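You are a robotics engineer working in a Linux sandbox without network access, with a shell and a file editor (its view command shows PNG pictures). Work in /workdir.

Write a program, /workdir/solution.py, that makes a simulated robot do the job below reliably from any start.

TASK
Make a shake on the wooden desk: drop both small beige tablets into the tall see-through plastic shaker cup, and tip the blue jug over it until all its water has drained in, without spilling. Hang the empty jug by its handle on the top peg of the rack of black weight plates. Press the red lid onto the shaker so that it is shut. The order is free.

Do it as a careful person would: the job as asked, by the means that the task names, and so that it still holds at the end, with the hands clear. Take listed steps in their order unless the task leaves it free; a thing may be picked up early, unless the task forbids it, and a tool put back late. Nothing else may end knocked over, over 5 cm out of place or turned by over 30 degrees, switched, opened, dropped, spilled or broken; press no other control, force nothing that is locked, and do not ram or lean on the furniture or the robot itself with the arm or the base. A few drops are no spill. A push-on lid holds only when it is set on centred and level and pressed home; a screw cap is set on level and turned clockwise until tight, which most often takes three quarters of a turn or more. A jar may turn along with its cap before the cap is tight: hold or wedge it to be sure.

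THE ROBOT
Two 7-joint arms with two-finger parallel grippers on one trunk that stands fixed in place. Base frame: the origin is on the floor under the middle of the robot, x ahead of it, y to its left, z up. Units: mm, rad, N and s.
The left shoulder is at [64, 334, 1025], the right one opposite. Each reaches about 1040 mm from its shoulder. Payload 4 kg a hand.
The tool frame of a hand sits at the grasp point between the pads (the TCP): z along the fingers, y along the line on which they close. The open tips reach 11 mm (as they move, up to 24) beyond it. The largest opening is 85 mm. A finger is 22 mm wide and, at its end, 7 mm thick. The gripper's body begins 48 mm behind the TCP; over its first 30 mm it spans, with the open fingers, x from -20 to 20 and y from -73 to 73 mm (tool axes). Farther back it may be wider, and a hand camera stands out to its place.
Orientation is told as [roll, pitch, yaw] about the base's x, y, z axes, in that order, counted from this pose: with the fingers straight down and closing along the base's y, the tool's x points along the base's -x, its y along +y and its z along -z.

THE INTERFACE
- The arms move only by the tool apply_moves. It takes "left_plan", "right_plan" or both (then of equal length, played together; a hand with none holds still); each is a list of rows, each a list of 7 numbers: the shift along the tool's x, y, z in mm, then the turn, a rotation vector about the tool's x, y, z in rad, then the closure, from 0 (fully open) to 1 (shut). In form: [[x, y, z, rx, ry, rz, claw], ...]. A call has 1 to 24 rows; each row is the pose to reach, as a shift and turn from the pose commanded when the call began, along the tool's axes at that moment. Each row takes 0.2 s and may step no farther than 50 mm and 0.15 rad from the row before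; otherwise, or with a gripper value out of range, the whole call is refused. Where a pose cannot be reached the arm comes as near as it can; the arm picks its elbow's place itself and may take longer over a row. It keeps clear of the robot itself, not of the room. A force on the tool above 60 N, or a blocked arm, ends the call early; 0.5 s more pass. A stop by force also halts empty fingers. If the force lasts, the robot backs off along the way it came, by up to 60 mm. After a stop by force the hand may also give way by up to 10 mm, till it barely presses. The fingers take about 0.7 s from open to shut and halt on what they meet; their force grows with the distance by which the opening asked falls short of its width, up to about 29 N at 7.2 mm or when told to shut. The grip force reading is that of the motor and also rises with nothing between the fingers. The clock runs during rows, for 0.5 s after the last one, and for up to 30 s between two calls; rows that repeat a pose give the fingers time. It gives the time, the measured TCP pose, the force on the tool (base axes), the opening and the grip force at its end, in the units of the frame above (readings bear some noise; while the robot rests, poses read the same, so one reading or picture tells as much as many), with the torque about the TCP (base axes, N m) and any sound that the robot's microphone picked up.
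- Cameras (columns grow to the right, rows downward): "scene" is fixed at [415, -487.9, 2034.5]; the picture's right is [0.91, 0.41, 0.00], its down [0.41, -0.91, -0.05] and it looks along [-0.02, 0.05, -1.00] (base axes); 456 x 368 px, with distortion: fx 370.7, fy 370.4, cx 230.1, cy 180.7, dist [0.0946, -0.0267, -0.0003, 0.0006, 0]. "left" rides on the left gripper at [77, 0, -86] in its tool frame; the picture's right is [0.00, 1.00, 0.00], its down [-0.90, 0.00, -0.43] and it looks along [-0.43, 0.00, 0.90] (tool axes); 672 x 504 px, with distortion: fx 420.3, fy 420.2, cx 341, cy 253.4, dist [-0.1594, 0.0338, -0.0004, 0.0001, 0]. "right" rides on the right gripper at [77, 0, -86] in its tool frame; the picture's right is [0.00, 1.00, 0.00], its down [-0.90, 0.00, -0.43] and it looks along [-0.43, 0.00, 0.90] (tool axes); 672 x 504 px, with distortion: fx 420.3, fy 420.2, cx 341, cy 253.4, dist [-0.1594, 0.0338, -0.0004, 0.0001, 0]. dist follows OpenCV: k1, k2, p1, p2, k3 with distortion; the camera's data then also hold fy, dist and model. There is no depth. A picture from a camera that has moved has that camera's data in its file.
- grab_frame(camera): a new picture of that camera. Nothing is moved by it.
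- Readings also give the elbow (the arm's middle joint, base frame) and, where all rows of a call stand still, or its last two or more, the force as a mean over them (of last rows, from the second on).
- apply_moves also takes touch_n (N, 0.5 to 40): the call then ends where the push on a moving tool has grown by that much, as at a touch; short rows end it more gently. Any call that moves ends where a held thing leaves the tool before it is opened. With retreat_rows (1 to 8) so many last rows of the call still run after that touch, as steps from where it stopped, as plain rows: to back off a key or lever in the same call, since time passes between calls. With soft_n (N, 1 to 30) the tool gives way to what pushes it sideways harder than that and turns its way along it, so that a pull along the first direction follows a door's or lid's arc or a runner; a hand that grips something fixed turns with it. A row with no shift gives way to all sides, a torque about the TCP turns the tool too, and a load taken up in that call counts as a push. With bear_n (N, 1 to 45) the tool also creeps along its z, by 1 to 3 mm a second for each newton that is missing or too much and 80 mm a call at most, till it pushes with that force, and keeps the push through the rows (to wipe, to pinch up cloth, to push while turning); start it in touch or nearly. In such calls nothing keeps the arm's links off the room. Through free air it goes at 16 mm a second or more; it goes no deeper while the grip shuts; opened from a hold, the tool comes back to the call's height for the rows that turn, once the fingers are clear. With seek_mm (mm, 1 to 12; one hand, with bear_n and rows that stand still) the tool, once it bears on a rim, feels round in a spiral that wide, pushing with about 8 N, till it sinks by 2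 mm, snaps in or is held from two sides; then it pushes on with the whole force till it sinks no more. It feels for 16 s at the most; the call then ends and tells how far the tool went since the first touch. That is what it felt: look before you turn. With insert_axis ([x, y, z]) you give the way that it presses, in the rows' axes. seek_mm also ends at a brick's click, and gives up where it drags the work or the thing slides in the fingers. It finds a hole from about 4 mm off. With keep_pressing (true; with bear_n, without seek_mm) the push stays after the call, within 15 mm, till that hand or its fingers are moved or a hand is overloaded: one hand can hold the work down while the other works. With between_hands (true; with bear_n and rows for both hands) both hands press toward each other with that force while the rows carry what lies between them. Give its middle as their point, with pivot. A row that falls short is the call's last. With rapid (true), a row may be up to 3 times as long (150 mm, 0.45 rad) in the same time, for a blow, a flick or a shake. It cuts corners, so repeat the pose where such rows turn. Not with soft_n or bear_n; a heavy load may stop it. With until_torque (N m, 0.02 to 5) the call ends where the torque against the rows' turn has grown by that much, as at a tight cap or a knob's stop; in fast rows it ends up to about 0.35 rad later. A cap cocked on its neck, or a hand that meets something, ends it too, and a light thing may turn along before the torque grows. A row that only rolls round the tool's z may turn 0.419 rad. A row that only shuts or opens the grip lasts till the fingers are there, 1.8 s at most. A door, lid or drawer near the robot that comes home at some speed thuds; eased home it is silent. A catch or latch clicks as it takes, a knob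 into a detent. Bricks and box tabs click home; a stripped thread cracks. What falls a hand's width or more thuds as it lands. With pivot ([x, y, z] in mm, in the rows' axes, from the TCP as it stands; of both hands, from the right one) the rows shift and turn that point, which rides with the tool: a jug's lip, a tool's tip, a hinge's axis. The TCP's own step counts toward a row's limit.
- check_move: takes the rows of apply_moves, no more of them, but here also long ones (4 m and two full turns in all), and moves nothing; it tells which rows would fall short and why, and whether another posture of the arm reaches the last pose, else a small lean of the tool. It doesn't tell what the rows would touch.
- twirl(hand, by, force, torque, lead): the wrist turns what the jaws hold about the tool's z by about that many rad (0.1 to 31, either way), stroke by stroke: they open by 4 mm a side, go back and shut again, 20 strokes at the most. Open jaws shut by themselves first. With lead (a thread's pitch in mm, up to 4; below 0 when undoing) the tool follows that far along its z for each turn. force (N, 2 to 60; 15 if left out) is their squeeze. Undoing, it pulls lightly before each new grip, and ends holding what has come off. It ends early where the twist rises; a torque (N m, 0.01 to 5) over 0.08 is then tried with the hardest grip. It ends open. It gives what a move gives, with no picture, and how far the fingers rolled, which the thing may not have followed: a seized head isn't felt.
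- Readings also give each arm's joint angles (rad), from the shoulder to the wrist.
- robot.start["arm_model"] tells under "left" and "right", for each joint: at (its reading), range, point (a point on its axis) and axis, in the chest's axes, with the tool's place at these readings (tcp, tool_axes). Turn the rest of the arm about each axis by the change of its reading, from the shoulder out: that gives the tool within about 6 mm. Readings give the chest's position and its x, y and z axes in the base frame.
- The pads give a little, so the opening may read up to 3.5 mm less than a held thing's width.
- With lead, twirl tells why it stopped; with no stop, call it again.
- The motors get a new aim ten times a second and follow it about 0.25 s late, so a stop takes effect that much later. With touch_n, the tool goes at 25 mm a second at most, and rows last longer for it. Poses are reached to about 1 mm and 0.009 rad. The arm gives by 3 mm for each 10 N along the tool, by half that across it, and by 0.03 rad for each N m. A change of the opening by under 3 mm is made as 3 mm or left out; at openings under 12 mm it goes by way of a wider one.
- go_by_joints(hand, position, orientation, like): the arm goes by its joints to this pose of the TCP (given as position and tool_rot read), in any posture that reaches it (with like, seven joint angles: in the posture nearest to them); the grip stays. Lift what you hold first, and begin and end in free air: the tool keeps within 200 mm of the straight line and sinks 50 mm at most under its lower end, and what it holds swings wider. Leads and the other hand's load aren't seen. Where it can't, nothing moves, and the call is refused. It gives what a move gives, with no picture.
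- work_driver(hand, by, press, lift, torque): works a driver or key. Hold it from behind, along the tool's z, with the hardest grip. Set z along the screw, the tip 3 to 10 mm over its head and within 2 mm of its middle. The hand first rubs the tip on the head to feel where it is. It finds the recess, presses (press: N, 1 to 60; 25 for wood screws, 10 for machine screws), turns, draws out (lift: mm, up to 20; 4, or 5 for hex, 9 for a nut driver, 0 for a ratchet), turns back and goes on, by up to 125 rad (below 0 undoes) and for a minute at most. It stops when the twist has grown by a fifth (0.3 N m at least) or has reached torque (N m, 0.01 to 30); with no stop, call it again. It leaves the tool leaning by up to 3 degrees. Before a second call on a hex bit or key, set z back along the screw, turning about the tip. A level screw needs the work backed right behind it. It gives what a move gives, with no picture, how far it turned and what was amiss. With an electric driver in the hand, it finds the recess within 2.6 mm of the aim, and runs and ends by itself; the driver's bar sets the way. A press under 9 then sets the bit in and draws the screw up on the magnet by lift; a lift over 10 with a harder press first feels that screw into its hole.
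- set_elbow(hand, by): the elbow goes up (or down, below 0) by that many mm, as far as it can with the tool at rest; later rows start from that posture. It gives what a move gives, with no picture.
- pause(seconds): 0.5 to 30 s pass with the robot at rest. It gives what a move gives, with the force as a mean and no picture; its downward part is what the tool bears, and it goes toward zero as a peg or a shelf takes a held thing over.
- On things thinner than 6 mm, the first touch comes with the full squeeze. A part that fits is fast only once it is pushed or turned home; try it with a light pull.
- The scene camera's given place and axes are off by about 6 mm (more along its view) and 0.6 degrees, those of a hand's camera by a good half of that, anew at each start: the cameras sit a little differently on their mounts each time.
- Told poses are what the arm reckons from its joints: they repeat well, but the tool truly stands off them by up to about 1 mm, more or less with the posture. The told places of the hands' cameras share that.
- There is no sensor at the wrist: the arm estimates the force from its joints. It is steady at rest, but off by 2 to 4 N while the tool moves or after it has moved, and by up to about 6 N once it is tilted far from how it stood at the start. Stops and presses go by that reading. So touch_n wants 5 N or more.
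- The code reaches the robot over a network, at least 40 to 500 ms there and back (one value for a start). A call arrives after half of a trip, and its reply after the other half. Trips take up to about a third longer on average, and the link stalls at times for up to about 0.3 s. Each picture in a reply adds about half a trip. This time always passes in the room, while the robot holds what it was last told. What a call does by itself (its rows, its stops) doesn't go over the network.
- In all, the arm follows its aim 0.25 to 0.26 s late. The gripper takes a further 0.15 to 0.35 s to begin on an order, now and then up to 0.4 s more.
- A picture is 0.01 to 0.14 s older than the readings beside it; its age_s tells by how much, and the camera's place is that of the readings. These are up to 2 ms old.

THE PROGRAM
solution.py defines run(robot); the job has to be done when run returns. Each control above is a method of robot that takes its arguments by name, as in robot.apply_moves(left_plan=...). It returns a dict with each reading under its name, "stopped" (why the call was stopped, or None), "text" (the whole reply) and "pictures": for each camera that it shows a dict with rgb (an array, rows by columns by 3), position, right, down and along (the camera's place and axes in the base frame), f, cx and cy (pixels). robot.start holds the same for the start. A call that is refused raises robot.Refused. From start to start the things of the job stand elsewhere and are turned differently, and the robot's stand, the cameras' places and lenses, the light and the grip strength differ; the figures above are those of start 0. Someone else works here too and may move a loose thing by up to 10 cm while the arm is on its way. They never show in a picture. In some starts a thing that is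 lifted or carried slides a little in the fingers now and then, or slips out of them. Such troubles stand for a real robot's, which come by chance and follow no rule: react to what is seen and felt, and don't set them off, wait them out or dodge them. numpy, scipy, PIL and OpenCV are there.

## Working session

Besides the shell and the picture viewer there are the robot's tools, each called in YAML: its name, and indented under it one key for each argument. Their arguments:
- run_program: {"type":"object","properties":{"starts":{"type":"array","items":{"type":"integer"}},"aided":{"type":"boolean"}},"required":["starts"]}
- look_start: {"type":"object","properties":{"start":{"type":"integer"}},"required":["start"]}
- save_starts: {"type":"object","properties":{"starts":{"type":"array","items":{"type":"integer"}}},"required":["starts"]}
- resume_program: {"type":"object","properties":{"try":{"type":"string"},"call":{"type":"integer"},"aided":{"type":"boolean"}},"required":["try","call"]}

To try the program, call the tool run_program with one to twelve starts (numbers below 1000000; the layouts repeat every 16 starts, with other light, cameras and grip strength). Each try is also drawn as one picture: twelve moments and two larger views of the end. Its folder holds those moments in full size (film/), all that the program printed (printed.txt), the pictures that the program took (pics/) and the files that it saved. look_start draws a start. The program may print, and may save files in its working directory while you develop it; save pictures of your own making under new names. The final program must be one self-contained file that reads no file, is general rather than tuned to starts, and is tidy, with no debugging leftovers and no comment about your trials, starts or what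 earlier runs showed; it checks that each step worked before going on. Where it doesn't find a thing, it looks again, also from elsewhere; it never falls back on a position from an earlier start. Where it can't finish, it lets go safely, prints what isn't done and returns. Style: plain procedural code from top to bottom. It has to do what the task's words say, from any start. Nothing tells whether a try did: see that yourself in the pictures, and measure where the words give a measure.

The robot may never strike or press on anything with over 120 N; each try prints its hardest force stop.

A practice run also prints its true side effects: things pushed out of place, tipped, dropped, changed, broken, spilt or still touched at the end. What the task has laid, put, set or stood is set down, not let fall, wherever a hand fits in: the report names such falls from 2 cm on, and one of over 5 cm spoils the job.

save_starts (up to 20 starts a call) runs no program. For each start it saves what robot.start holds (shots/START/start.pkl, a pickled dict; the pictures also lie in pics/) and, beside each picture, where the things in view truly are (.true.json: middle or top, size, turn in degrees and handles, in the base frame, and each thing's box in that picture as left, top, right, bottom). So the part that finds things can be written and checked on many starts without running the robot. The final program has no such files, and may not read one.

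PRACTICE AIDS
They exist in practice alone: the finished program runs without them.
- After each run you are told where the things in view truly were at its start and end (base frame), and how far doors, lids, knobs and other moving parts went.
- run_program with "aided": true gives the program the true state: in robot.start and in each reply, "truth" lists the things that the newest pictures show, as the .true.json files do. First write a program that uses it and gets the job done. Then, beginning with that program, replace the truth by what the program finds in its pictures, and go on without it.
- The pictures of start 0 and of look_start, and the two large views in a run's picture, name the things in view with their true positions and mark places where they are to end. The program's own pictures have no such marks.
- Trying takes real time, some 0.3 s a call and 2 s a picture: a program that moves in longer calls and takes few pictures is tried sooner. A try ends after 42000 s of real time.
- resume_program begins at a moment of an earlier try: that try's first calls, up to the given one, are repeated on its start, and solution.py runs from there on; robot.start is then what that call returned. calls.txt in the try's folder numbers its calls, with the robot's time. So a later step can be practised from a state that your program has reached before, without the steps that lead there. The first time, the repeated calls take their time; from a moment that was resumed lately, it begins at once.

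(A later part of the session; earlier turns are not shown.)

```bash
cd /workdir; cat dev/src/d_plan.py dev/src/e_move.py dev/src/g_look.py
```

```text
# ---------------------------------------------------------------- choosing among ways

def joints_now(hand):
    return np.array(STATE["reading"][hand + "_joint angles"], float)


def rest_posture(hand):
    """Folded above its own shoulder, turned a little outward."""
    outward = np.sign(ARM[hand]["shoulder"][1])
    return np.array([0.5 * outward, -0.45, 0, 1.9, 0, 1.55, 0]) * ARM[hand]["signs"]


def resting(hand):
    return np.abs(joints_now(hand) - rest_posture(hand)).max() < 0.25


def penalty(value, least, plenty):
    """Nothing from plenty on, growing toward the least that will do, endless below it."""
    with np.errstate(invalid="ignore"):
        return np.where(value >= least, 3 * (np.maximum(plenty - value, 0) / (plenty - least)) ** 2, np.inf)


def rate_ways(hand, way, legs, grips, costs, from_here, wanted):
    """Costs of candidate ways, and the posture to begin each in. The arm's postures are tried for the
    most promising ones only, till the wanted number is found. The other arm is taken to be at rest.
    After a failure chance has a say, so that the same way is not tried over and over."""
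    count = way.shape[1]
    span = np.linalg.norm(wrist_of(hand, way), axis=-1)
    costs = costs + penalty(735 - span.max(0), 6, 30) + penalty(span.min(0), 260, 300)

    tightest = np.full(count, 80.0)
    for k, stretch in enumerate(legs):
        live = np.flatnonzero(np.isfinite(costs))
        for some in np.array_split(live, len(live) // 2000 + 1) if len(live) else []:
            poses = between(way[max(k - 1, 0), some], way[k, some], 30, 0.2)
            tightest[some] = np.minimum(tightest[some], hand_gap(hand, poses, grips[some], stretch).min(0))
        costs[tightest < 2] = np.inf
    costs += penalty(tightest, 2, 25) + STATE["doubt"] * STATE["chance"].random(count)

    rated, starts = np.full(count, np.inf), np.zeros((count, 7))
    order = np.argsort(costs)[:np.isfinite(costs).sum()]
    batch = 600 if from_here else 60
    for n, some in enumerate(np.array_split(order, len(order) // batch + 1) if len(order) else []):
        if costs[some[0]] + 0.5 * n > np.sort(rated)[:wanted][-1] or n > 30:
            break
        first = np.tile(joints_now(hand), (len(some), 1, 1)) if from_here else postures(hand, way[0, some])
        with np.errstate(invalid="ignore"):
            which, variant = np.nonzero(joint_slack(hand, first) > (-1 if from_here else 0.1))
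        which, first = some[which], first[which, variant]
        strain = rate_postures(hand, first, way[:, which], legs)
        strain += 0.15 * np.linalg.norm(first - joints_now(hand), axis=-1)
        for i in np.argsort(-strain):
            rated[which[i]], starts[which[i]] = costs[which[i]] + strain[i], first[i]
    return rated + (not resting(other_of(hand))), starts


def rate_postures(hand, joints, way, legs):
    """The strain of following ways from given postures: nearness to limits and solids, and motion."""
    other = rest_posture(other_of(hand))
    joints = joints.copy()
    worst, motion = np.zeros(len(joints)), np.zeros(len(joints))
    for k, stretch in enumerate(legs):
        live = np.flatnonzero(np.isfinite(worst))
        if not len(live):
            break
        for tool in between(way[max(k - 1, 0), live], way[k, live], 35, 0.17):
            moved, short = track(hand, joints[live], tool)
            step = np.abs(moved - joints[live]).max(-1)
            strain = (penalty(joint_slack(hand, moved), 0.08, 0.45) + penalty(-step, -0.6, -0.3)
                      + penalty(arm_gap(hand, moved, stretch, other), 12, 70) + penalty(-short, -3, -2))
            worst[live] = np.maximum(worst[live], strain)
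            motion[live] += step
            joints[live] = moved
    return worst + 0.1 * motion


def best_ways(way, legs, grips=np.eye(4), costs=0.0, hands=HANDS, from_here=False, wanted=1):
    """Plans for the best candidates, the very best first.

    A way is a list of key poses of the tool, each an array over the candidates; legs[k] holds on the
    stretch that ends at key k. The costs may be given for each hand."""
    way = np.stack(np.broadcast_arrays(*way)).reshape(len(way), -1, 4, 4)
    grips, plans = np.broadcast_to(grips, way.shape[1:]), []
    for hand in hands if way.shape[1] else ():
        own = costs[hand] if isinstance(costs, dict) else costs
        rated, starts = rate_ways(hand, way, legs, grips, own, from_here, wanted)
        plans += [{"hand": hand, "index": i, "cost": rated[i], "posture": starts[i], "way": way[:, i], "grip": grips[i]}
                  for i in np.argsort(rated)[:wanted] if np.isfinite(rated[i])]
    return sorted(plans, key=lambda plan: plan["cost"])


def first_of(plans, aim):
    if not plans:
        raise Trouble(f"the arms find no way to {aim}")
    return plans[0]


def least_costs(plans, groups, count):
    """For each hand, the lowest cost in each group of candidates."""
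    costs = {hand: np.full(count, np.inf) for hand in HANDS}
    for plan in reversed(plans):
        costs[plan["hand"]][groups[plan["index"]]] = plan["cost"]
    return costs


# ---------------------------------------------------------------- moving

GENTLY = 15.0, 0.07    # the shift and the turn of a row while water is carried


def tool_now(hand):
    reading = STATE["reading"]
    pose = shift(*reading[hand + "_position"])
    pose[:3, :3] = Rotation.from_euler("xyz", reading[hand + "_tool_rot"]).as_matrix()
    return pose @ DOWN


def opening_now(hand):
    return STATE["reading"][hand + "_opening"]


def note(reading, hand, aim):
    """Keep a reply, and the pose that the hand is now commanded to."""
    STATE["reading"] = reading
    STATE["heard"] += "".join(line for line in reading["text"].splitlines() if line.startswith("heard"))
    miss = inverse(aim) @ tool_now(hand)
    arrived = not reading["stopped"] and np.linalg.norm(spot(miss)) < 4 and np.linalg.norm(rotvec_of(miss)) < 0.04
    STATE["aim"][hand] = aim if arrived else tool_now(hand)
    return arrived


def send(robot, hand, poses, **options):
    """One call with a row for each pose. Tells whether the last one was reached."""
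    change = inverse(STATE["aim"][hand]) @ poses
    closure = np.full((len(poses), 1), STATE["closure"][hand])
    rows = np.hstack([spot(change), rotvec_of(change), closure]).round(5).tolist()
    return note(robot.apply_moves(**{hand + "_plan": rows}, **options), hand, poses[-1])


def finely(first, keys, step, swing):
    """Closely spaced poses from a first one through key poses."""
    fine = [first]
    for key in keys:
        fine += list(between(fine[-1], key, step / 8, swing / 8))
    return np.array(fine)


def glide(robot, hand, keys, step=25.0, swing=0.08, **options):
    """Straight stretches through key poses, each call eased in and out. Tells whether it got there."""
    fine = finely(STATE["aim"][hand], keys, step, swing)
    for part in np.array_split(np.arange(1, len(fine)), int(np.ceil((len(fine) - 1) / 160))):
        count = int(np.ceil(len(part) / 8)) + 3
        pace = np.minimum(np.minimum(np.arange(count) + 1, count - np.arange(count)), 3)
        rows = part[0] - 1 + np.round(np.cumsum(pace) / pace.sum() * len(part)).astype(int)
        if not send(robot, hand, fine[rows], **options):
            return False
    return True


def move(robot, hand, keys, step=25.0, swing=0.08, **options):
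    """A glide that has to get there. Where it is stopped, the hand comes back a little the way it went."""
    trail = finely(STATE["aim"][hand], keys, step, swing)
    if glide(robot, hand, keys, step, swing, **options):
        return
    reason = STATE["reading"]["stopped"] or "out of reach"
    if "left the tool" not in reason:
        here = np.argmin(np.linalg.norm((trail - tool_now(hand)) * [300, 300, 300, 1], axis=(1, 2)))
        glide(robot, hand, trail[here::-8][:5], step, swing)
    raise Trouble(f"the {hand} hand stopped short: {reason}")


def fingers(robot, hand, opening):
    STATE["closure"][hand] = float(np.clip(1 - opening / 85, 0, 1))
    send(robot, hand, np.array([STATE["aim"][hand]] * 2))


def present_leg(hand):
    """The hand's opening and load as they are now, and its grip."""
    name, grip = STATE["held"].get(hand, (None, np.eye(4)))
    return leg(max(opening_now(hand), 20), name), grip


def route(hand, goal):
    """Postures that lead clear of everything from the present one to the goal: the shortest chain through
    free postures drawn at random. Where long links are blocked, short ones are favoured."""
    stretch, grip = present_leg(hand)
    other, chance = joints_now(other_of(hand)), STATE["chance"]
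    anchors = np.array([joints_now(hand), goal, rest_posture(hand)])

    def room(joints):
        return np.minimum(hand_gap(hand, forward(hand, joints)[0], grip, stretch), arm_gap(hand, joints, stretch, other))

    for margin, spread, power in ((35, 0.35, 1), (25, 0.7, 2), (20, 1.0, 2), (15, 0.7, 2), (10, 1.0, 2)):
        nodes = chance.dirichlet([0.4, 0.4, 0.2], 1500) @ anchors
        nodes += chance.normal(0, spread, nodes.shape) * chance.random((len(nodes), 1))
        nodes = nodes[joint_slack(hand, nodes) > 0.1]
        nodes = np.vstack([anchors[:2], nodes[room(nodes) > margin][:400]])
        allowed, changes = np.minimum(room(nodes) - 2, margin), np.abs(nodes[:, None] - nodes)
        lengths, checked = (changes.max(-1) + 0.3 * np.linalg.norm(changes, axis=-1)) ** power + 0.4, set()
        for _ in range(100 * power):
            before, chain = dijkstra(lengths, indices=0, return_predecessors=True)[1], [1]
            if before[1] < 0:
                break
            while chain[0] != 0:
                chain.insert(0, before[chain[0]])
            fresh = [pair for pair in zip(chain, chain[1:]) if pair not in checked]
            if not fresh:
                return nodes[chain[1:]]
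            checked.update(fresh)
            for i, j in fresh:
                span = changes[i, j].max()
                share = np.linspace(0, 1, int(span / 0.03) + 3)
                needed = np.minimum(allowed[i] + 80 * span * share, allowed[j] + 80 * span * (1 - share))
                if (room(nodes[i] + share[:, None] * (nodes[j] - nodes[i])) < np.minimum(needed, margin)).any():
                    lengths[i, j] = lengths[j, i] = 0
                    lengths[[i, j]] *= 1.15
                    lengths[:, [i, j]] *= 1.15
    raise Trouble(f"no free route for the {hand} arm")


def hop(robot, hand, joints):
    tool = forward(hand, joints)[0]
    angles = Rotation.from_matrix((tool @ DOWN)[:3, :3]).as_euler("xyz")
    reading = robot.go_by_joints(hand=hand, position=spot(tool).tolist(), orientation=angles.tolist(),
                                 like=joints.tolist())
    if not note(reading, hand, tool):
        raise Trouble(f"the {hand} arm stopped on its way: {reading['stopped']}")


def travel(robot, hand, goal):
    """Go to a posture through free air, in hops so short that the arm keeps to the route."""
    for attempt in range(4):
        try:
            for node in route(hand, goal) if np.abs(goal - joints_now(hand)).max() > 0.01 else []:
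                first = joints_now(hand)
                count = int(np.abs((node - first) * [1, 1, 1, 1, 0.8, 1, 0.3]).max() * (1 + attempt)) + 1
                for k in range(1, count + 1):
                    hop(robot, hand, first + (node - first) * k / count)
            return
        except robot.Refused:
            continue
    raise Trouble(f"the {hand} arm found no way")


def rest(robot, hand):
    if not resting(hand):
        travel(robot, hand, rest_posture(hand))


def begin(robot, plan):
    """Bring the other arm to rest and this one, with open fingers, to the start of a planned way."""
    rest(robot, other_of(plan["hand"]))
    travel(robot, plan["hand"], plan["posture"])
    if opening_now(plan["hand"]) < 84:
        fingers(robot, plan["hand"], 85)


def bring(robot, hand, way, legs, costs, aim):
    """Carry a load to the start of the best of some ways: up and straight over to it where the arm can
    follow that, else by the joints. A jug with water in it only ever goes straight."""
    stretch, grip = present_leg(hand)
    here = STATE["aim"][hand]
    above = raised(here, np.maximum(spot(way[0])[..., 2] - spot(here)[2], 0))
    straight = best_ways([above] + way, [stretch] * 2 + legs[1:], grip, costs, [hand], True)
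    full = stretch["load"] == "jug" and "pour" not in STATE["done"]
    free = [] if full else best_ways(way, legs, grip, costs, [hand])
    if free and not (straight and straight[0]["cost"] < free[0]["cost"] + 2.5):
        travel(robot, hand, free[0]["posture"])
        return free[0]
    plan = first_of(straight, aim)
    move(robot, hand, plan["way"][:2], *(GENTLY if full else ()))
    return dict(plan, way=plan["way"][1:])


def withdraw(robot, hand):
    """Back away along the fingers and upward, as far as that is free."""
    back, up = grid([0, 45, 90], [0, 50, 100])
    stretch, grip = present_leg(hand)
    goals = raised(STATE["aim"][hand] @ shift(0, 0, -back), up)
    for plan in best_ways([goals], [stretch], grip, (190 - back - up) / 30, [hand], True):
        glide(robot, hand, plan["way"], 15)


# ---------------------------------------------------------------- looking

def corrected(view):
    """A hand camera's view, from where that camera is now known to sit."""
    return dict(view, pose=view["tool"] @ STATE["offset"][view["hand"]][1] @ STATE["mount"][view["hand"]])


def taken(hand, picture):
    """A hand camera's view. Those with open fingers are laid over each other, so that the dark pads stand
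    out against the brightest that was ever behind them, and tell where that camera really sits."""
    view, opening, mount = view_of(picture), opening_now(hand), STATE["mount"][hand]
    if opening > 84:
        STATE["brightest"][hand] = np.maximum(STATE["brightest"][hand], view["rgb"])
        offset = camera_offset(dict(view, rgb=STATE["brightest"][hand], pose=mount))
        STATE["offset"][hand] = max(STATE["offset"][hand], offset, key=lambda pair: pair[0])
    tool = view["pose"] @ inverse(mount)
    return corrected(dict(view, hand=hand, tool=tool, covers=placed(tool, pad_pieces(opening) + link_pieces(opening))))


def look(robot, hand):
    return taken(hand, robot.grab_frame(camera=hand)["pictures"][hand])


def look_at(robot, target, distance, steep=15, unlike=(), toward=None):
    """Take a hand's camera to where it has a free view of a point, and return that view."""
    side, zenith, roll, far = grid(np.arange(0, 360, 20) * DEG, np.arange(5, 90, 15) * DEG, np.arange(4) * np.pi / 2,
                                   distance * np.array([1, 1.2]))
    cameras = shift(*target) @ leaning(side, zenith) @ shift(0, 0, -far) @ turn("z", roll) @ turn("y", 18 * DEG)
    sight = spot(cameras)[:, None] + np.linspace(0, 0.7, 8)[:, None] * (target - spot(cameras))[:, None]
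    costs = ((zenith / DEG - steep) / 20) ** 2 + 3 * (far / distance - 1) + 0.5 * np.abs(np.sin(roll))
    costs += penalty(gap(sight, np.zeros(8), solids(["peg", "unknown"])), 5, 30)
    for view in unlike:
        costs += penalty(apart(cameras, view["pose"]), 0, 0.5 * distance)
    if toward is not None:
        costs += (wrap(side - toward) / (40 * DEG)) ** 2
    plan = first_of(best_ways([cameras @ shift(*-CAMERA_PLACE)], [leg()], costs=costs), "look round")
    begin(robot, plan)
    return look(robot, plan["hand"])


def look_at_desk(robot, x, y, unlike=()):
    return look_at(robot, carried(WORLD["desk"], [(x, y, 50)])[0], 370, unlike=unlike)


def past_load(view):
    """The view with what its own hand holds counted among the covers."""
    if view["hand"] not in STATE["held"]:
        return view
    name, grip = STATE["held"][view["hand"]]
    return dict(view, covers=view["covers"] + placed(view["tool"] @ inverse(grip), LOOKS[kind_of(name)][0]))


def on_desk(pose):
    """A pose set upright on the desk's top."""
    return shift(pose[..., 0, 3], pose[..., 1, 3], DESK_HEIGHT) @ turn("z", heading(pose))


def refresh(view):
    """Note where the things that stand on the desk are now. Returns the names of those in this view."""
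    view, found = past_load(view), {}
    for name, finder in (("cup", find_cup), ("jug", find_jug), ("lid", find_lid)):
        pose = finder(view) if name in STATE["standing"] else None
        if pose is not None:
            WORLD[name] = found[name] = on_desk(pose)
    names = [name for name in TABLETS if name in STATE["standing"]]
    poses = find_tablets(view) if names else []
    poses = [pose for pose in poses if "cup" not in WORLD or apart(pose, WORLD["cup"]) > 42]
    pairs = [(apart(pose, WORLD[name]) if name in WORLD else 110 + i, i, name)
             for i, pose in enumerate(poses) for name in names]
    used = set()
    for distance, i, name in sorted(pairs):
        if distance < 130 and i not in used and name not in found:
            WORLD[name] = found[name] = poses[i]
            used.add(i)
    return set(found)


def search(robot, names, views=()):
    """Look over the desk, each time from a new place, until these things are found."""
    views = list(views)
    for x, y in ((-480, -110), (-200, -100), (-350, -110), (-600, -190), (-100, -100), (-450, -100), (-280, -100)):
        if any(name not in WORLD for name in names):
            views.append(look_at_desk(robot, x, y, views))
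            refresh(views[-1])
    missing = [name for name in names if name not in WORLD]
    if missing:
        raise Trouble(f"cannot find: {', '.join(missing)}")


def in_place(view, name):
    """Whether a thing that the hand is about to grip still stands where it did."""
    pose, share = fit(view, kind_of(name), WORLD[name], (2, 2, 1.5, 0, 0, 3))
    return share > (0.17 if name in TABLETS else 0.3) and apart(pose, WORLD[name]) < 5


def measure_grip(view):
    """Tell from the hand's own view how its load sits in the fingers. Where it is not as it was, it is
    sought where its weight would take it: slid down, and swung toward upright."""
    name, grip = STATE["held"][view["hand"]]
    tool = view["tool"]
    pose, share = fit(view, name, tool @ inverse(grip), (2, 0.7, 2, 1, 2, 1), (8, 4, 3, 3), pivot=tool)
    up = tool[2, :3] * [1, 0, 1]
    upright = wrap(np.arctan2(up[0], up[2]) - np.arctan2(grip[2, 0], grip[2, 2]))
    swings = np.linspace(0, upright, int(abs(upright) / (14 * DEG)) + 1)
    for slide, swing in itertools.product((0, 14, 28), swings) if share < 0.55 else ():
        guess = tool @ turn("y", swing) @ shift(*-slide * grip[2, :3] * [1, 0, 1]) @ inverse(grip)
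        other, better = fit(view, name, guess, (5, 0.7, 5, 1.5, 12, 1.5), (40, 25, 12, 6, 3, 3), pivot=tool)
        better -= 0.1 + abs(swing) / 10
        if better > share:
            pose, share = other, better
        if share > 0.6:
            break
    if share < 0.3:
        raise Trouble(f"the {name} does not sit in the fingers as it should")
    STATE["held"][view["hand"]] = name, inverse(pose) @ tool
    return STATE["held"][view["hand"]][1]


def water_seen(view):
    """How much of the held jug's mouth shows grey water instead of its blue inside."""
    mouth, across = view["tool"] @ inverse(STATE["held"][view["hand"]][1]) @ shift(0, 0, 100), np.arange(-26, 27.0)
    inside = flattened(view, mouth, across, across)
    seen = np.isfinite(inside[..., 0]) & (np.hypot(across, across[:, None]) < 25)
    return (seen & ~tints(inside)[2]).sum() / (seen.sum() + 1)


def firm_grip(view):
    """The grip on the load, which must not have slid since the way was planned."""
    grip = measure_grip(view)
    change = inverse(STATE["planned grip"]) @ grip
    if np.linalg.norm(spot(change)) > 6.5 or np.linalg.norm(rotvec_of(change)) > 10 * DEG:
        raise Trouble(f"the {STATE['held'][view['hand']][0]} has slid in the fingers")
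    return grip
```

```bash
cd /workdir; cat dev/src/f_see.py
```

```text
# ---------------------------------------------------------------- pictures

def view_of(picture):
    """A picture freed of its lens's distortion (NaN where it shows nothing), with its camera."""
    lens = np.array([[picture["f"], 0, picture["cx"]], [0, picture.get("fy", picture["f"]), picture["cy"]], [0, 0, 1]])
    plain = lens + [[0, 0, 50], [0, 0, 40], [0, 0, 0]]
    rows, columns = picture["rgb"].shape[:2]
    maps = cv2.initUndistortRectifyMap(lens, np.array(picture.get("dist", np.zeros(5)), float), None, plain,
                                       (columns + 100, rows + 80), cv2.CV_32FC1)
    pose = np.eye(4)
    pose[:3] = np.transpose([picture[key] for key in ("right", "down", "along", "position")])
    rgb = cv2.remap(picture["rgb"].astype(np.float32), *maps, cv2.INTER_CUBIC, borderValue=(np.nan,) * 3)
    return {"rgb": rgb, "lens": plain, "pose": pose, "covers": []}


def pixels(view, points):
    local = (np.asarray(points, float) - spot(view["pose"])) @ view["pose"][:3, :3] @ view["lens"].T
    return np.clip(local[..., :2] / np.maximum(local[..., 2:], 1e-3), -9999, 9999)


def at_height(view, places, z):
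    """Where the rays through pixels meet a level plane."""
    rays = np.insert(np.asarray(places, float), 2, 1, -1) @ inverse(view["lens"]).T @ view["pose"][:3, :3].T
    return spot(view["pose"]) + rays * (z - spot(view["pose"])[2]) / rays[..., 2:]


def sample(image, places):
    places = places.astype(np.float32)
    return cv2.remap(image, places[..., 0], places[..., 1], cv2.INTER_LINEAR, borderValue=(np.nan,) * 4)


def painted(view, pieces):
    """A mask of convex pieces."""
    mask = np.zeros(view["rgb"].shape[:2], np.uint8)
    for piece in pieces:
        cv2.fillConvexPoly(mask, cv2.convexHull((16 * pixels(view, piece)).astype(np.int32)), 1, shift=4)
    return mask


def flattened(view, frame, xs, ys):
    """The picture as it lies on a frame's x-y plane, without what the hand covers."""
    points = np.stack(np.meshgrid(xs, ys), -1) @ frame[:3, :2].T + spot(frame)
    return sample(np.where(painted(view, view["covers"])[..., None], np.float32(np.nan), view["rgb"]),
                  pixels(view, points))


def slopes(image, blur):
    smooth = cv2.GaussianBlur(image, (2 * int(2 * blur) + 1,) * 2, blur)
    return [np.nan_to_num(g) for g in np.gradient(smooth, axis=(1, 0))]


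def outline(view, pieces, covers=()):
    """Points on the visible outline of convex pieces, and its outward directions in the picture."""
    points, outward = [], []
    for piece in pieces:
        flat = pixels(view, piece)
        hull = cv2.convexHull(flat.astype(np.float32), returnPoints=False)[:, 0]
        first, last = hull, np.roll(hull, -1)
        along = flat[last] - flat[first]
        counts = np.clip(np.linalg.norm(along, axis=1) / 4, 1, 60).astype(int)
        edge = np.repeat(np.arange(len(hull)), counts)
        share = (np.arange(len(edge)) - (np.cumsum(counts) - counts)[edge] + 0.5) / counts[edge]
        points.append(piece[first][edge] + share[:, None] * (piece[last] - piece[first])[edge])
        outward.append(unit(along[edge, ::-1] * [1, -1]))
    points, outward = np.vstack(points), np.vstack(outward)
    flat = pixels(view, points)[:, None]
    own = sample(painted(view, pieces).astype(np.float32), flat + 1.2 * outward[:, None])[:, 0]
    hidden = sample(painted(view, [*covers, *view["covers"]]) + 0 * view["rgb"][..., 0], flat)[:, 0]
    seen = (own < 0.5) & (hidden < 0.5)
    return points[seen], outward[seen]


def edges_near(view, points, outward, colour, reach):
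    """The strongest edge across the outline at each point: its pixel and its strength. With a colour,
    only edges count where that colour falls off outward."""
    steps = np.arange(-reach - 1, reach + 1.1, 0.5)
    flat = pixels(view, points)
    lines = sample(view["rgb"], flat[:, None] + steps[:, None] * outward[:, None])
    fall = np.nan_to_num(lines[:, :-4] - lines[:, 4:])
    strength = np.linalg.norm(fall, axis=-1) if colour is None else fall @ np.float32(colour)
    best = np.argmax(strength[:, 1:-1] * (1 - 0.4 * (steps[3:-3] / reach) ** 2), 1) + 1
    before, peak, after = (strength[np.arange(len(best)), best + k] for k in (-1, 0, 1))
    finer = np.clip((after - before) / np.maximum(4 * (2 * peak - before - after), 1e-3), -0.25, 0.25)
    return flat + (steps[best + 2] + finer)[:, None] * outward, np.where(peak >= np.maximum(before, after), peak, 0)


def fit(view, kind, guess, spread, reaches=(12, 6, 3), covers=(), pivot=None):
    """The pose near a guess at which a thing's outline lies on the picture's edges, and the share of the
    outline that does. The spread tells how far each of the six freedoms may plausibly be off (mm and
    degrees), in the thing's own axes or in those of a pivot."""
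    pieces, colour, least = LOOKS[kind]
    spread = np.array(spread, float)
    pivot = guess if pivot is None else pivot
    free, pose, from_pivot = np.zeros(6), guess, inverse(pivot) @ guess

    def moved(free):
        return pivot @ pose_of(free[:3] * spread[:3], free[3:] * spread[3:] * DEG) @ from_pivot

    def misses(free):
        return ((pixels(view, carried(moved(free), own)) - found) * outward).sum(1)[strength > least]

    for reach in reaches:
        points, outward = outline(view, placed(pose, pieces), covers)
        if len(points) < 20:
            return guess, 0.0
        own = carried(inverse(pose), points)
        found, strength = edges_near(view, points, outward, colour, reach)
        for _ in range(6):
            miss = misses(free)
            slope = np.stack([(misses(free + step) - miss) * 1000 for step in np.eye(6) / 1000], 1)
            weighted = slope.T * 0.2 / (1 + (3 * miss / reach) ** 2) ** 2
            free = free - np.linalg.solve(weighted @ slope + np.eye(6), weighted @ miss + free)
        pose = moved(free)
    return pose, (np.abs(misses(free)) < 1.5).sum() / len(points)


# ---------------------------------------------------------------- how the things look

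def circle(radius, z, count=48):
    angle = np.arange(count) * 2 * np.pi / count
    return np.stack([radius * np.cos(angle), radius * np.sin(angle), z + 0 * angle], 1)


def joined(sections):
    """Convex pieces between each cross-section and the next."""
    return [np.vstack(pair) for pair in zip(sections, sections[1:])]


def placed(pose, pieces):
    return [carried(pose, piece) for piece in pieces]


def lathe(*profile):
    return joined([circle(radius, z) for radius, z in profile])


def box(xs, ys, zs):
    return np.stack(grid(xs, ys, zs), 1).astype(float)


def on_peg(radius, near, far, z=0.0):
    """A disc round one of the rack's pegs."""
    return [carried(shift(0, 0, z) @ turn("y", np.pi / 2), piece) for piece in lathe((radius, near), (radius, far))]


def jug_pieces():
    """Rings (radius, height, the spout's bulge) for the body, and an oval tube for the handle."""
    rings = [(24.7, 0, 0), (27.6, 3, 0), (30.5, 11, 0), (33.4, 20, 0), (36.3, 30, 0), (37.1, 38, 0), (36.4, 46, 0),
             (33.1, 60, 0), (30.9, 70, 0), (29.4, 78, 0.4), (30, 85, 2.4), (31.1, 92, 4.5), (31.3, 98.6, 7.5),
             (31.1, 100.1, 7.5)]
    bulge = np.exp(-(np.linspace(-180, 174, 60) / 19.6) ** 2)
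    body = [circle(radius + spout * bulge, z, 60) for radius, z, spout in rings]
    out, side, _ = circle(1, 0, 16).T
    handle = [np.stack([x + 4.1 * dz * out, 6.4 * side, z - 4.1 * dx * out], 1)
              for (x, z), (dx, dz) in zip(HANDLE_PATH, unit(np.gradient(HANDLE_PATH, axis=0)))]
    return joined(body), joined(handle)


def pad_pieces(opening):
    corner = circle(3.6, 0, 24)[:7, :2] + [7.05, fingertip(opening) - 3.6]
    face = np.vstack([corner, [10.65, fingertip(opening) - 37]])
    return [np.array([(i * x, side * (opening / 2 + y), z) for x, z in face for i in (-1, 1) for y in (0, 6)])
            for side in (-1, 1)]


def link_pieces(opening):
    """What carries the pads."""
    y, tip = opening / 2, fingertip(opening)
    knuckle = box((-20, 20), (y - 3, y + 28), [tip - 44])
    pieces = [np.vstack([box((-9, 12), (y + 5, y + 16), [tip - 10]), box((-9, 14), (y + 5, y + 24), [tip - 44])]),
              np.vstack([knuckle, box((-20, 20), (15, 75), [-62])])]
    return [piece * [1, side, 1] for piece in pieces for side in (-1, 1)]


JUG_BODY, JUG_HANDLE = jug_pieces()
PLATES = on_peg(PLATE_RADIUS, 115, 121, -3) + on_peg(PLATE_RADIUS, 139, 145, -3)
PEG = on_peg(PEG_RADIUS, -3, PEG_FREE)
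POST = [box((150, 200), (-25, 25), (-1100, 130))]
LOWER_RACK = (on_peg(80, 98, 150, -222) + on_peg(100, 64, 150, -480) + on_peg(115, 52, 150, -760)
              + [box((-30, 260), (-200, 200), (-1119, -1100))])
DARK, BLUE, RED = (-0.33, -0.33, -0.33), (-1, -0.2, 0.9), (1, -1, 0)
# For each kind: its convex pieces, the colour that marks it, and the least step that counts as an edge.
LOOKS = {
    "pads": (pad_pieces(85), DARK, 8),
    "jug": (JUG_BODY + JUG_HANDLE, BLUE, 10),
    "jug's body": (lathe((25, 0), (36.5, 30), (36.5, 45), (29.5, 78), (31.5, 100)), BLUE, 10),
    "cup": (lathe((33, 0), (CUP_RADIUS, CUP_HEIGHT)), None, 5),
    "lid": (lathe((LID_RADIUS - 2, 0), (LID_RADIUS, 2), (LID_RADIUS, 12), (LID_RADIUS - 2, LID_HEIGHT))
            + lathe((KNOB_RADIUS, LID_HEIGHT), (KNOB_RADIUS, KNOB_TOP)), RED, 15),
    "tablet": (lathe((TABLET_RADIUS, 0), (TABLET_RADIUS, TABLET_HEIGHT)), None, 8),
    "plates": (PLATES, DARK, 6),
    "peg": (PEG, None, 10),
}


# ---------------------------------------------------------------- finding things

def camera_offset(view):
    """How a hand's camera sits off its told place: the open pads show it, in a view given in the tool's
    frame. Returns how well they fit, and the correction."""
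    trials, found = np.stack(grid(*[np.arange(-11, 11.1)] * 3), 1), []
    points, outward = outline(view, LOOKS["pads"][0], link_pieces(85))
    places, light = pixels(view, points + trials[:, None]), np.log(np.abs(view["rgb"].mean(-1)) + 25)
    contrast = sample(light, places + 2 * outward) - sample(light, places - 2 * outward)
    scores = np.nansum(np.clip(contrast, -0.4, 0.4), 1)
    for _ in range(3):
        guess = shift(*trials[np.argmax(scores)])
        scores[np.linalg.norm(trials - spot(guess), axis=1) < 3] = -np.inf
        pose, share = fit(view, "pads", guess, (3, 3, 3, 0.4, 0.4, 0.4), (4, 3, 2), placed(guess, link_pieces(85)),
                          view["pose"])
        found.append((share, inverse(pose)))
    return max(found, key=lambda pair: pair[0])


def find_desk(views):
    """The desk's frame, from the two straight edges at which the colour of its wood ends."""
    axis = np.arange(-1300, 1300, 4.0)
    places, falls = [], []
    for view in views:
        rgb = flattened(view, shift(0, 0, DESK_HEIGHT), axis, axis)
        wood = np.clip((rgb[..., 1] - rgb[..., 2]) / (rgb[..., 1] + 60), 0, 0.3) ** 2
        fall = -np.stack(slopes(wood, 1.5), -1)
        edge = np.linalg.norm(fall, axis=-1) > 0.0015
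        place, camera = np.stack(np.meshgrid(axis, axis), -1)[edge], spot(view["pose"])
        lower_edge = ((camera[:2] - place) * fall[edge]).sum(1, keepdims=True) > 0
        places.append(place + lower_edge * (place - camera[:2]) * DESK_THICKNESS / (camera[2] - DESK_HEIGHT))
        falls.append(fall[edge])
    places, falls = np.vstack(places), np.vstack(falls)

    def longest(angle, allowed):
        outward = np.array([np.cos(angle), np.sin(angle)])
        some = allowed(places @ outward) & (unit(falls) @ outward > 0.94)
        offsets, weights = places[some] @ outward, np.minimum(falls[some] @ outward, 0.006)
        votes = np.convolve(np.histogram(offsets, 2000, (-2000, 2000), weights=weights)[0], np.hanning(11), "same")
        return votes.max(), 2.0 * np.argmax(votes) - 1999, angle

    front = max(longest(angle, lambda offset: offset < -200) for angle in np.arange(0, 360, 1.0) * DEG)
    front = max(longest(angle, lambda offset: offset < -200) for angle in front[2] + np.arange(-1, 1, 0.1) * DEG)
    outward = np.array([np.cos(front[2]), np.sin(front[2])])
    inside = front[1] - places @ outward
    on_front = (np.abs(inside) < 5) & (falls @ outward > 0.003)
    last = np.percentile(places[on_front] @ [outward[1], -outward[0]], 97)
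    end = longest(front[2] - np.pi / 2, lambda offset: (inside > 0) & (inside < 170) & (offset > last - 20))
    return turn("z", end[2]) @ shift(end[1] if end[0] > 0.08 else last, front[1], DESK_HEIGHT)


def find_rack(views):
    """Where along the wall the black rack stands out most from what is round it."""
    poses = WORLD["desk"] @ shift(*grid(np.arange(-305, -220, 20), np.arange(150, 1000, 12), [PEG_HEIGHT - DESK_HEIGHT]))
    scores = np.zeros(len(poses))
    for view in views:
        dark = np.clip(1.4 - view["rgb"].mean(-1) / 60, 0, 1)
        dark[painted(view, view["covers"]) > 0] = np.nan
        for i, pose in enumerate(poses):
            points, outward = outline(view, placed(pose, PLATES + POST + LOWER_RACK))
            if len(points):
                across = pixels(view, points)[:, None] + np.array([-6, -3, 3, 6])[:, None] * outward[:, None]
                scores[i] += np.nansum(sample(dark, across) @ [1, 1, -1, -1]) / (len(points) + 100)
    return poses[np.argmax(scores)]


def tints(rgb):
    """Where a picture is strongly red, green and blue."""
    r, g, b = np.moveaxis(cv2.GaussianBlur(np.nan_to_num(rgb), (3, 3), 0) + 10, -1, 0)
    return r > 1.7 * g, g > 1.15 * r, (b > 1.25 * r) & (b > 1.15 * g)


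def muted(view):
    """The view without its strongly coloured things."""
    bold = cv2.morphologyEx(np.any(tints(view["rgb"]), 0).astype(np.uint8), cv2.MORPH_CLOSE, np.ones((15, 15)))
    return dict(view, rgb=np.where(cv2.dilate(bold, np.ones((5, 5)))[..., None], np.float32(np.nan), view["rgb"]))


def edge_field(rgb):
    """The edges' directions as doubled angles. Their strength hardly counts, so that a faint rim does
    as well as a bold one."""
    gx, gy = slopes(np.sqrt(np.maximum(rgb, 0) + 10) @ np.float32([[0.33, 1, 0.7], [0.33, 0, -1], [0.33, -1, 0.3]]), 1.0)
    power = (gx ** 2 + gy ** 2).sum(-1)
    power += 3 * np.median(power[power > 0]) if power.any() else 1
    return (gx ** 2 - gy ** 2).sum(-1) / power, 2 * (gx * gy).sum(-1) / power


def desk_map(view, height):
    return flattened(view, WORLD["desk"] @ shift(0, 0, height), MAP_X, MAP_Y)


def stencil(radius):
    """Distances and directions from the middle of a square of map cells."""
    reach = np.arange(-int(radius / MAP_STEP) - 4, int(radius / MAP_STEP) + 5) * MAP_STEP
    x, y = np.meshgrid(reach, reach)
    return np.hypot(x, y), np.arctan2(y, x)


def mean_over(image, weights, factor=1):
    return cv2.filter2D(np.float32(image), -1, weights * factor / weights.sum(), borderType=cv2.BORDER_CONSTANT)


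def ring_scores(view, height, radius):
    """For each place on the desk, how well edges at a height run round it at a radius (up to 1)."""
    distance, angle = stencil(radius)
    band = np.exp(-((distance - radius) / 1.6) ** 2)
    cosine, sine = edge_field(desk_map(view, height))
    return mean_over(cosine, band, np.cos(2 * angle)) + mean_over(sine, band, np.sin(2 * angle))


def disc_scores(mask, radius):
    """For each place on the desk, how well a disc round it is filled while its surroundings are not."""
    distance = stencil(radius + 14)[0]
    return mean_over(mask, distance < radius - 3) - mean_over(mask, np.abs(distance - radius - 9) < 5)


def peaks(scores, spacing, least, count=5):
    """The highest scores that lie apart from each other, with their poses on the desk."""
    x, y = np.meshgrid(MAP_X, MAP_Y)
    scores, found = scores.copy(), []
    while len(found) < count and scores.max() > least:
        best = np.unravel_index(np.argmax(scores), scores.shape)
        distance = np.hypot(x - x[best], y - y[best])
        weights = np.maximum(scores - 0.7 * scores[best], 0) * (distance < 3.5)
        found.append((scores[best], WORLD["desk"] @ shift(np.average(x, weights=weights), np.average(y, weights=weights), 0)))
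        scores[distance < spacing] = 0
    return found


def surest(found, least):
    score, pose = max(found, key=lambda pair: pair[0], default=(0, None))
    return pose if score > least else None


def in_frame(view, kind, pose):
    """Whether nearly all of a thing lies within the picture."""
    points = carried(pose, LOAD_BALLS[kind][:, :3])
    return np.isfinite(sample(view["rgb"], pixels(view, points)[:, None])).mean() > 0.9


def find_cup(view):
    """The see-through shaker shows only by its rim, its foot and its sides. A poor view of it can only
    confirm the place that is known."""
    plain, found = muted(view), []
    field = cv2.GaussianBlur(np.dstack(edge_field(view["rgb"])), (0, 0), 1.0)
    rim = ring_scores(plain, CUP_HEIGHT, 36.5)
    rims = [pose for _, pose in peaks(rim, 15, 0.3)]
    for score, pose in peaks(rim + 0.7 * ring_scores(plain, 1, 32.5), 15, 0.25):
        pose = next((other for other in rims if apart(other, pose) < 4), pose)
        points, outward = outline(view, placed(pose, LOOKS["cup"][0]))
        if len(points) > 20:
            angle = 2 * np.arctan2(outward[:, 1], outward[:, 0])
            along = sample(field, pixels(view, points)[:, None])[:, 0] * np.stack([np.cos(angle), np.sin(angle)], 1)
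            score += np.nansum(along) / (len(points) + 20)
            found.append((score, pose))
            if "cup" in WORLD and apart(pose, WORLD["cup"]) < 7 and score > 0.7:
                found.append((0.97, WORLD["cup"]))
    return surest(found, 0.95)


def find_tablets(view):
    """Round tops of the right size that have nearly the wood's hue, but are a little pinker."""
    plain = muted(view)
    light = np.log(np.maximum(desk_map(plain, TABLET_HEIGHT), 0) + 10)
    hue = light[..., :2] - light[..., 1:]
    seen = np.isfinite(hue[..., 0])
    wood = seen & (MAP_X < 0) & (MAP_Y[:, None] < 0) & ((MAP_X < -470) | (MAP_Y[:, None] > -190))
    if wood.sum() < 500:
        return []
    hue = np.nan_to_num(hue - np.median(hue[wood], 0))
    beige = seen & (np.abs(hue - [0.05, 0]) < 0.12).all(-1)
    distance = stencil(32)[0]
    top, around = distance < 12, np.abs(distance - 26) < 6
    pinker = mean_over(hue[..., 0], top) - mean_over(hue[..., 0] * beige, around) / (mean_over(beige, around) + 0.01)
    likely = np.clip(pinker / 0.024, 0, 1) * (mean_over(beige, top) > 0.85) * (mean_over(beige, around) > 0.3) * wood
    rings = (2 * ring_scores(plain, TABLET_HEIGHT - 0.5, 14.7) + ring_scores(plain, 0.5, 14.7)) / 3
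    return [pose for score, pose in peaks(rings * likely * (MAP_Y[:, None] > -265), 29, 0.2, 4) if score > 0.38]


def find_lid(view):
    guesses = peaks(disc_scores(tints(desk_map(view, LID_HEIGHT))[0], LID_RADIUS), 40, 0.4, 3)
    found = [fit(view, "lid", guess, (6, 6, 1, 0, 0, 0))[::-1] for _, guess in guesses if in_frame(view, "lid", guess)]
    return surest(found, 0.5)


def find_jug(view):
    """The body's blue outline tells the place, and the blue that stands out from it the handle's way."""
    blue, angles = tints(view["rgb"])[2] - 0.4, np.arange(0, 360, 4) * DEG
    handles = carried(turn("z", angles), [(x, 0, z) for x, z in HANDLE_PATH[1:-1]])
    rings = [mean_over(tints(desk_map(view, z))[2], np.abs(stencil(radius)[0] - radius) < 2)
             for radius, z in ((24, 8), (33, 38), (28, 98))]
    guesses = [WORLD["jug"]] if "jug" in WORLD else []
    for _, guess in peaks(cv2.GaussianBlur(np.mean(rings, 0), (0, 0), 2), 30, 0.35, 3):
        body = fit(view, "jug's body", guess, (15, 15, 0, 0, 0, 0), (25, 12, 6))[0]
        beside = np.where(painted(view, [*placed(body, LOOKS["jug's body"][0]), *view["covers"]]), 0, blue)
        votes = np.nansum(sample(np.float32(beside), pixels(view, carried(body, handles))), 1)
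        if votes.max() > 1.5:
            votes = np.convolve(np.tile(votes, 3), np.hanning(7), "same")[len(angles):-len(angles)]
            guesses.append(body @ turn("z", angles[np.argmax(votes)]))
    return surest([fit(view, "jug", guess, (4, 4, 1, 0, 0, 10), (12, 6, 3, 3))[::-1]
                   for guess in guesses if in_frame(view, "jug", guess)], 0.55)
```

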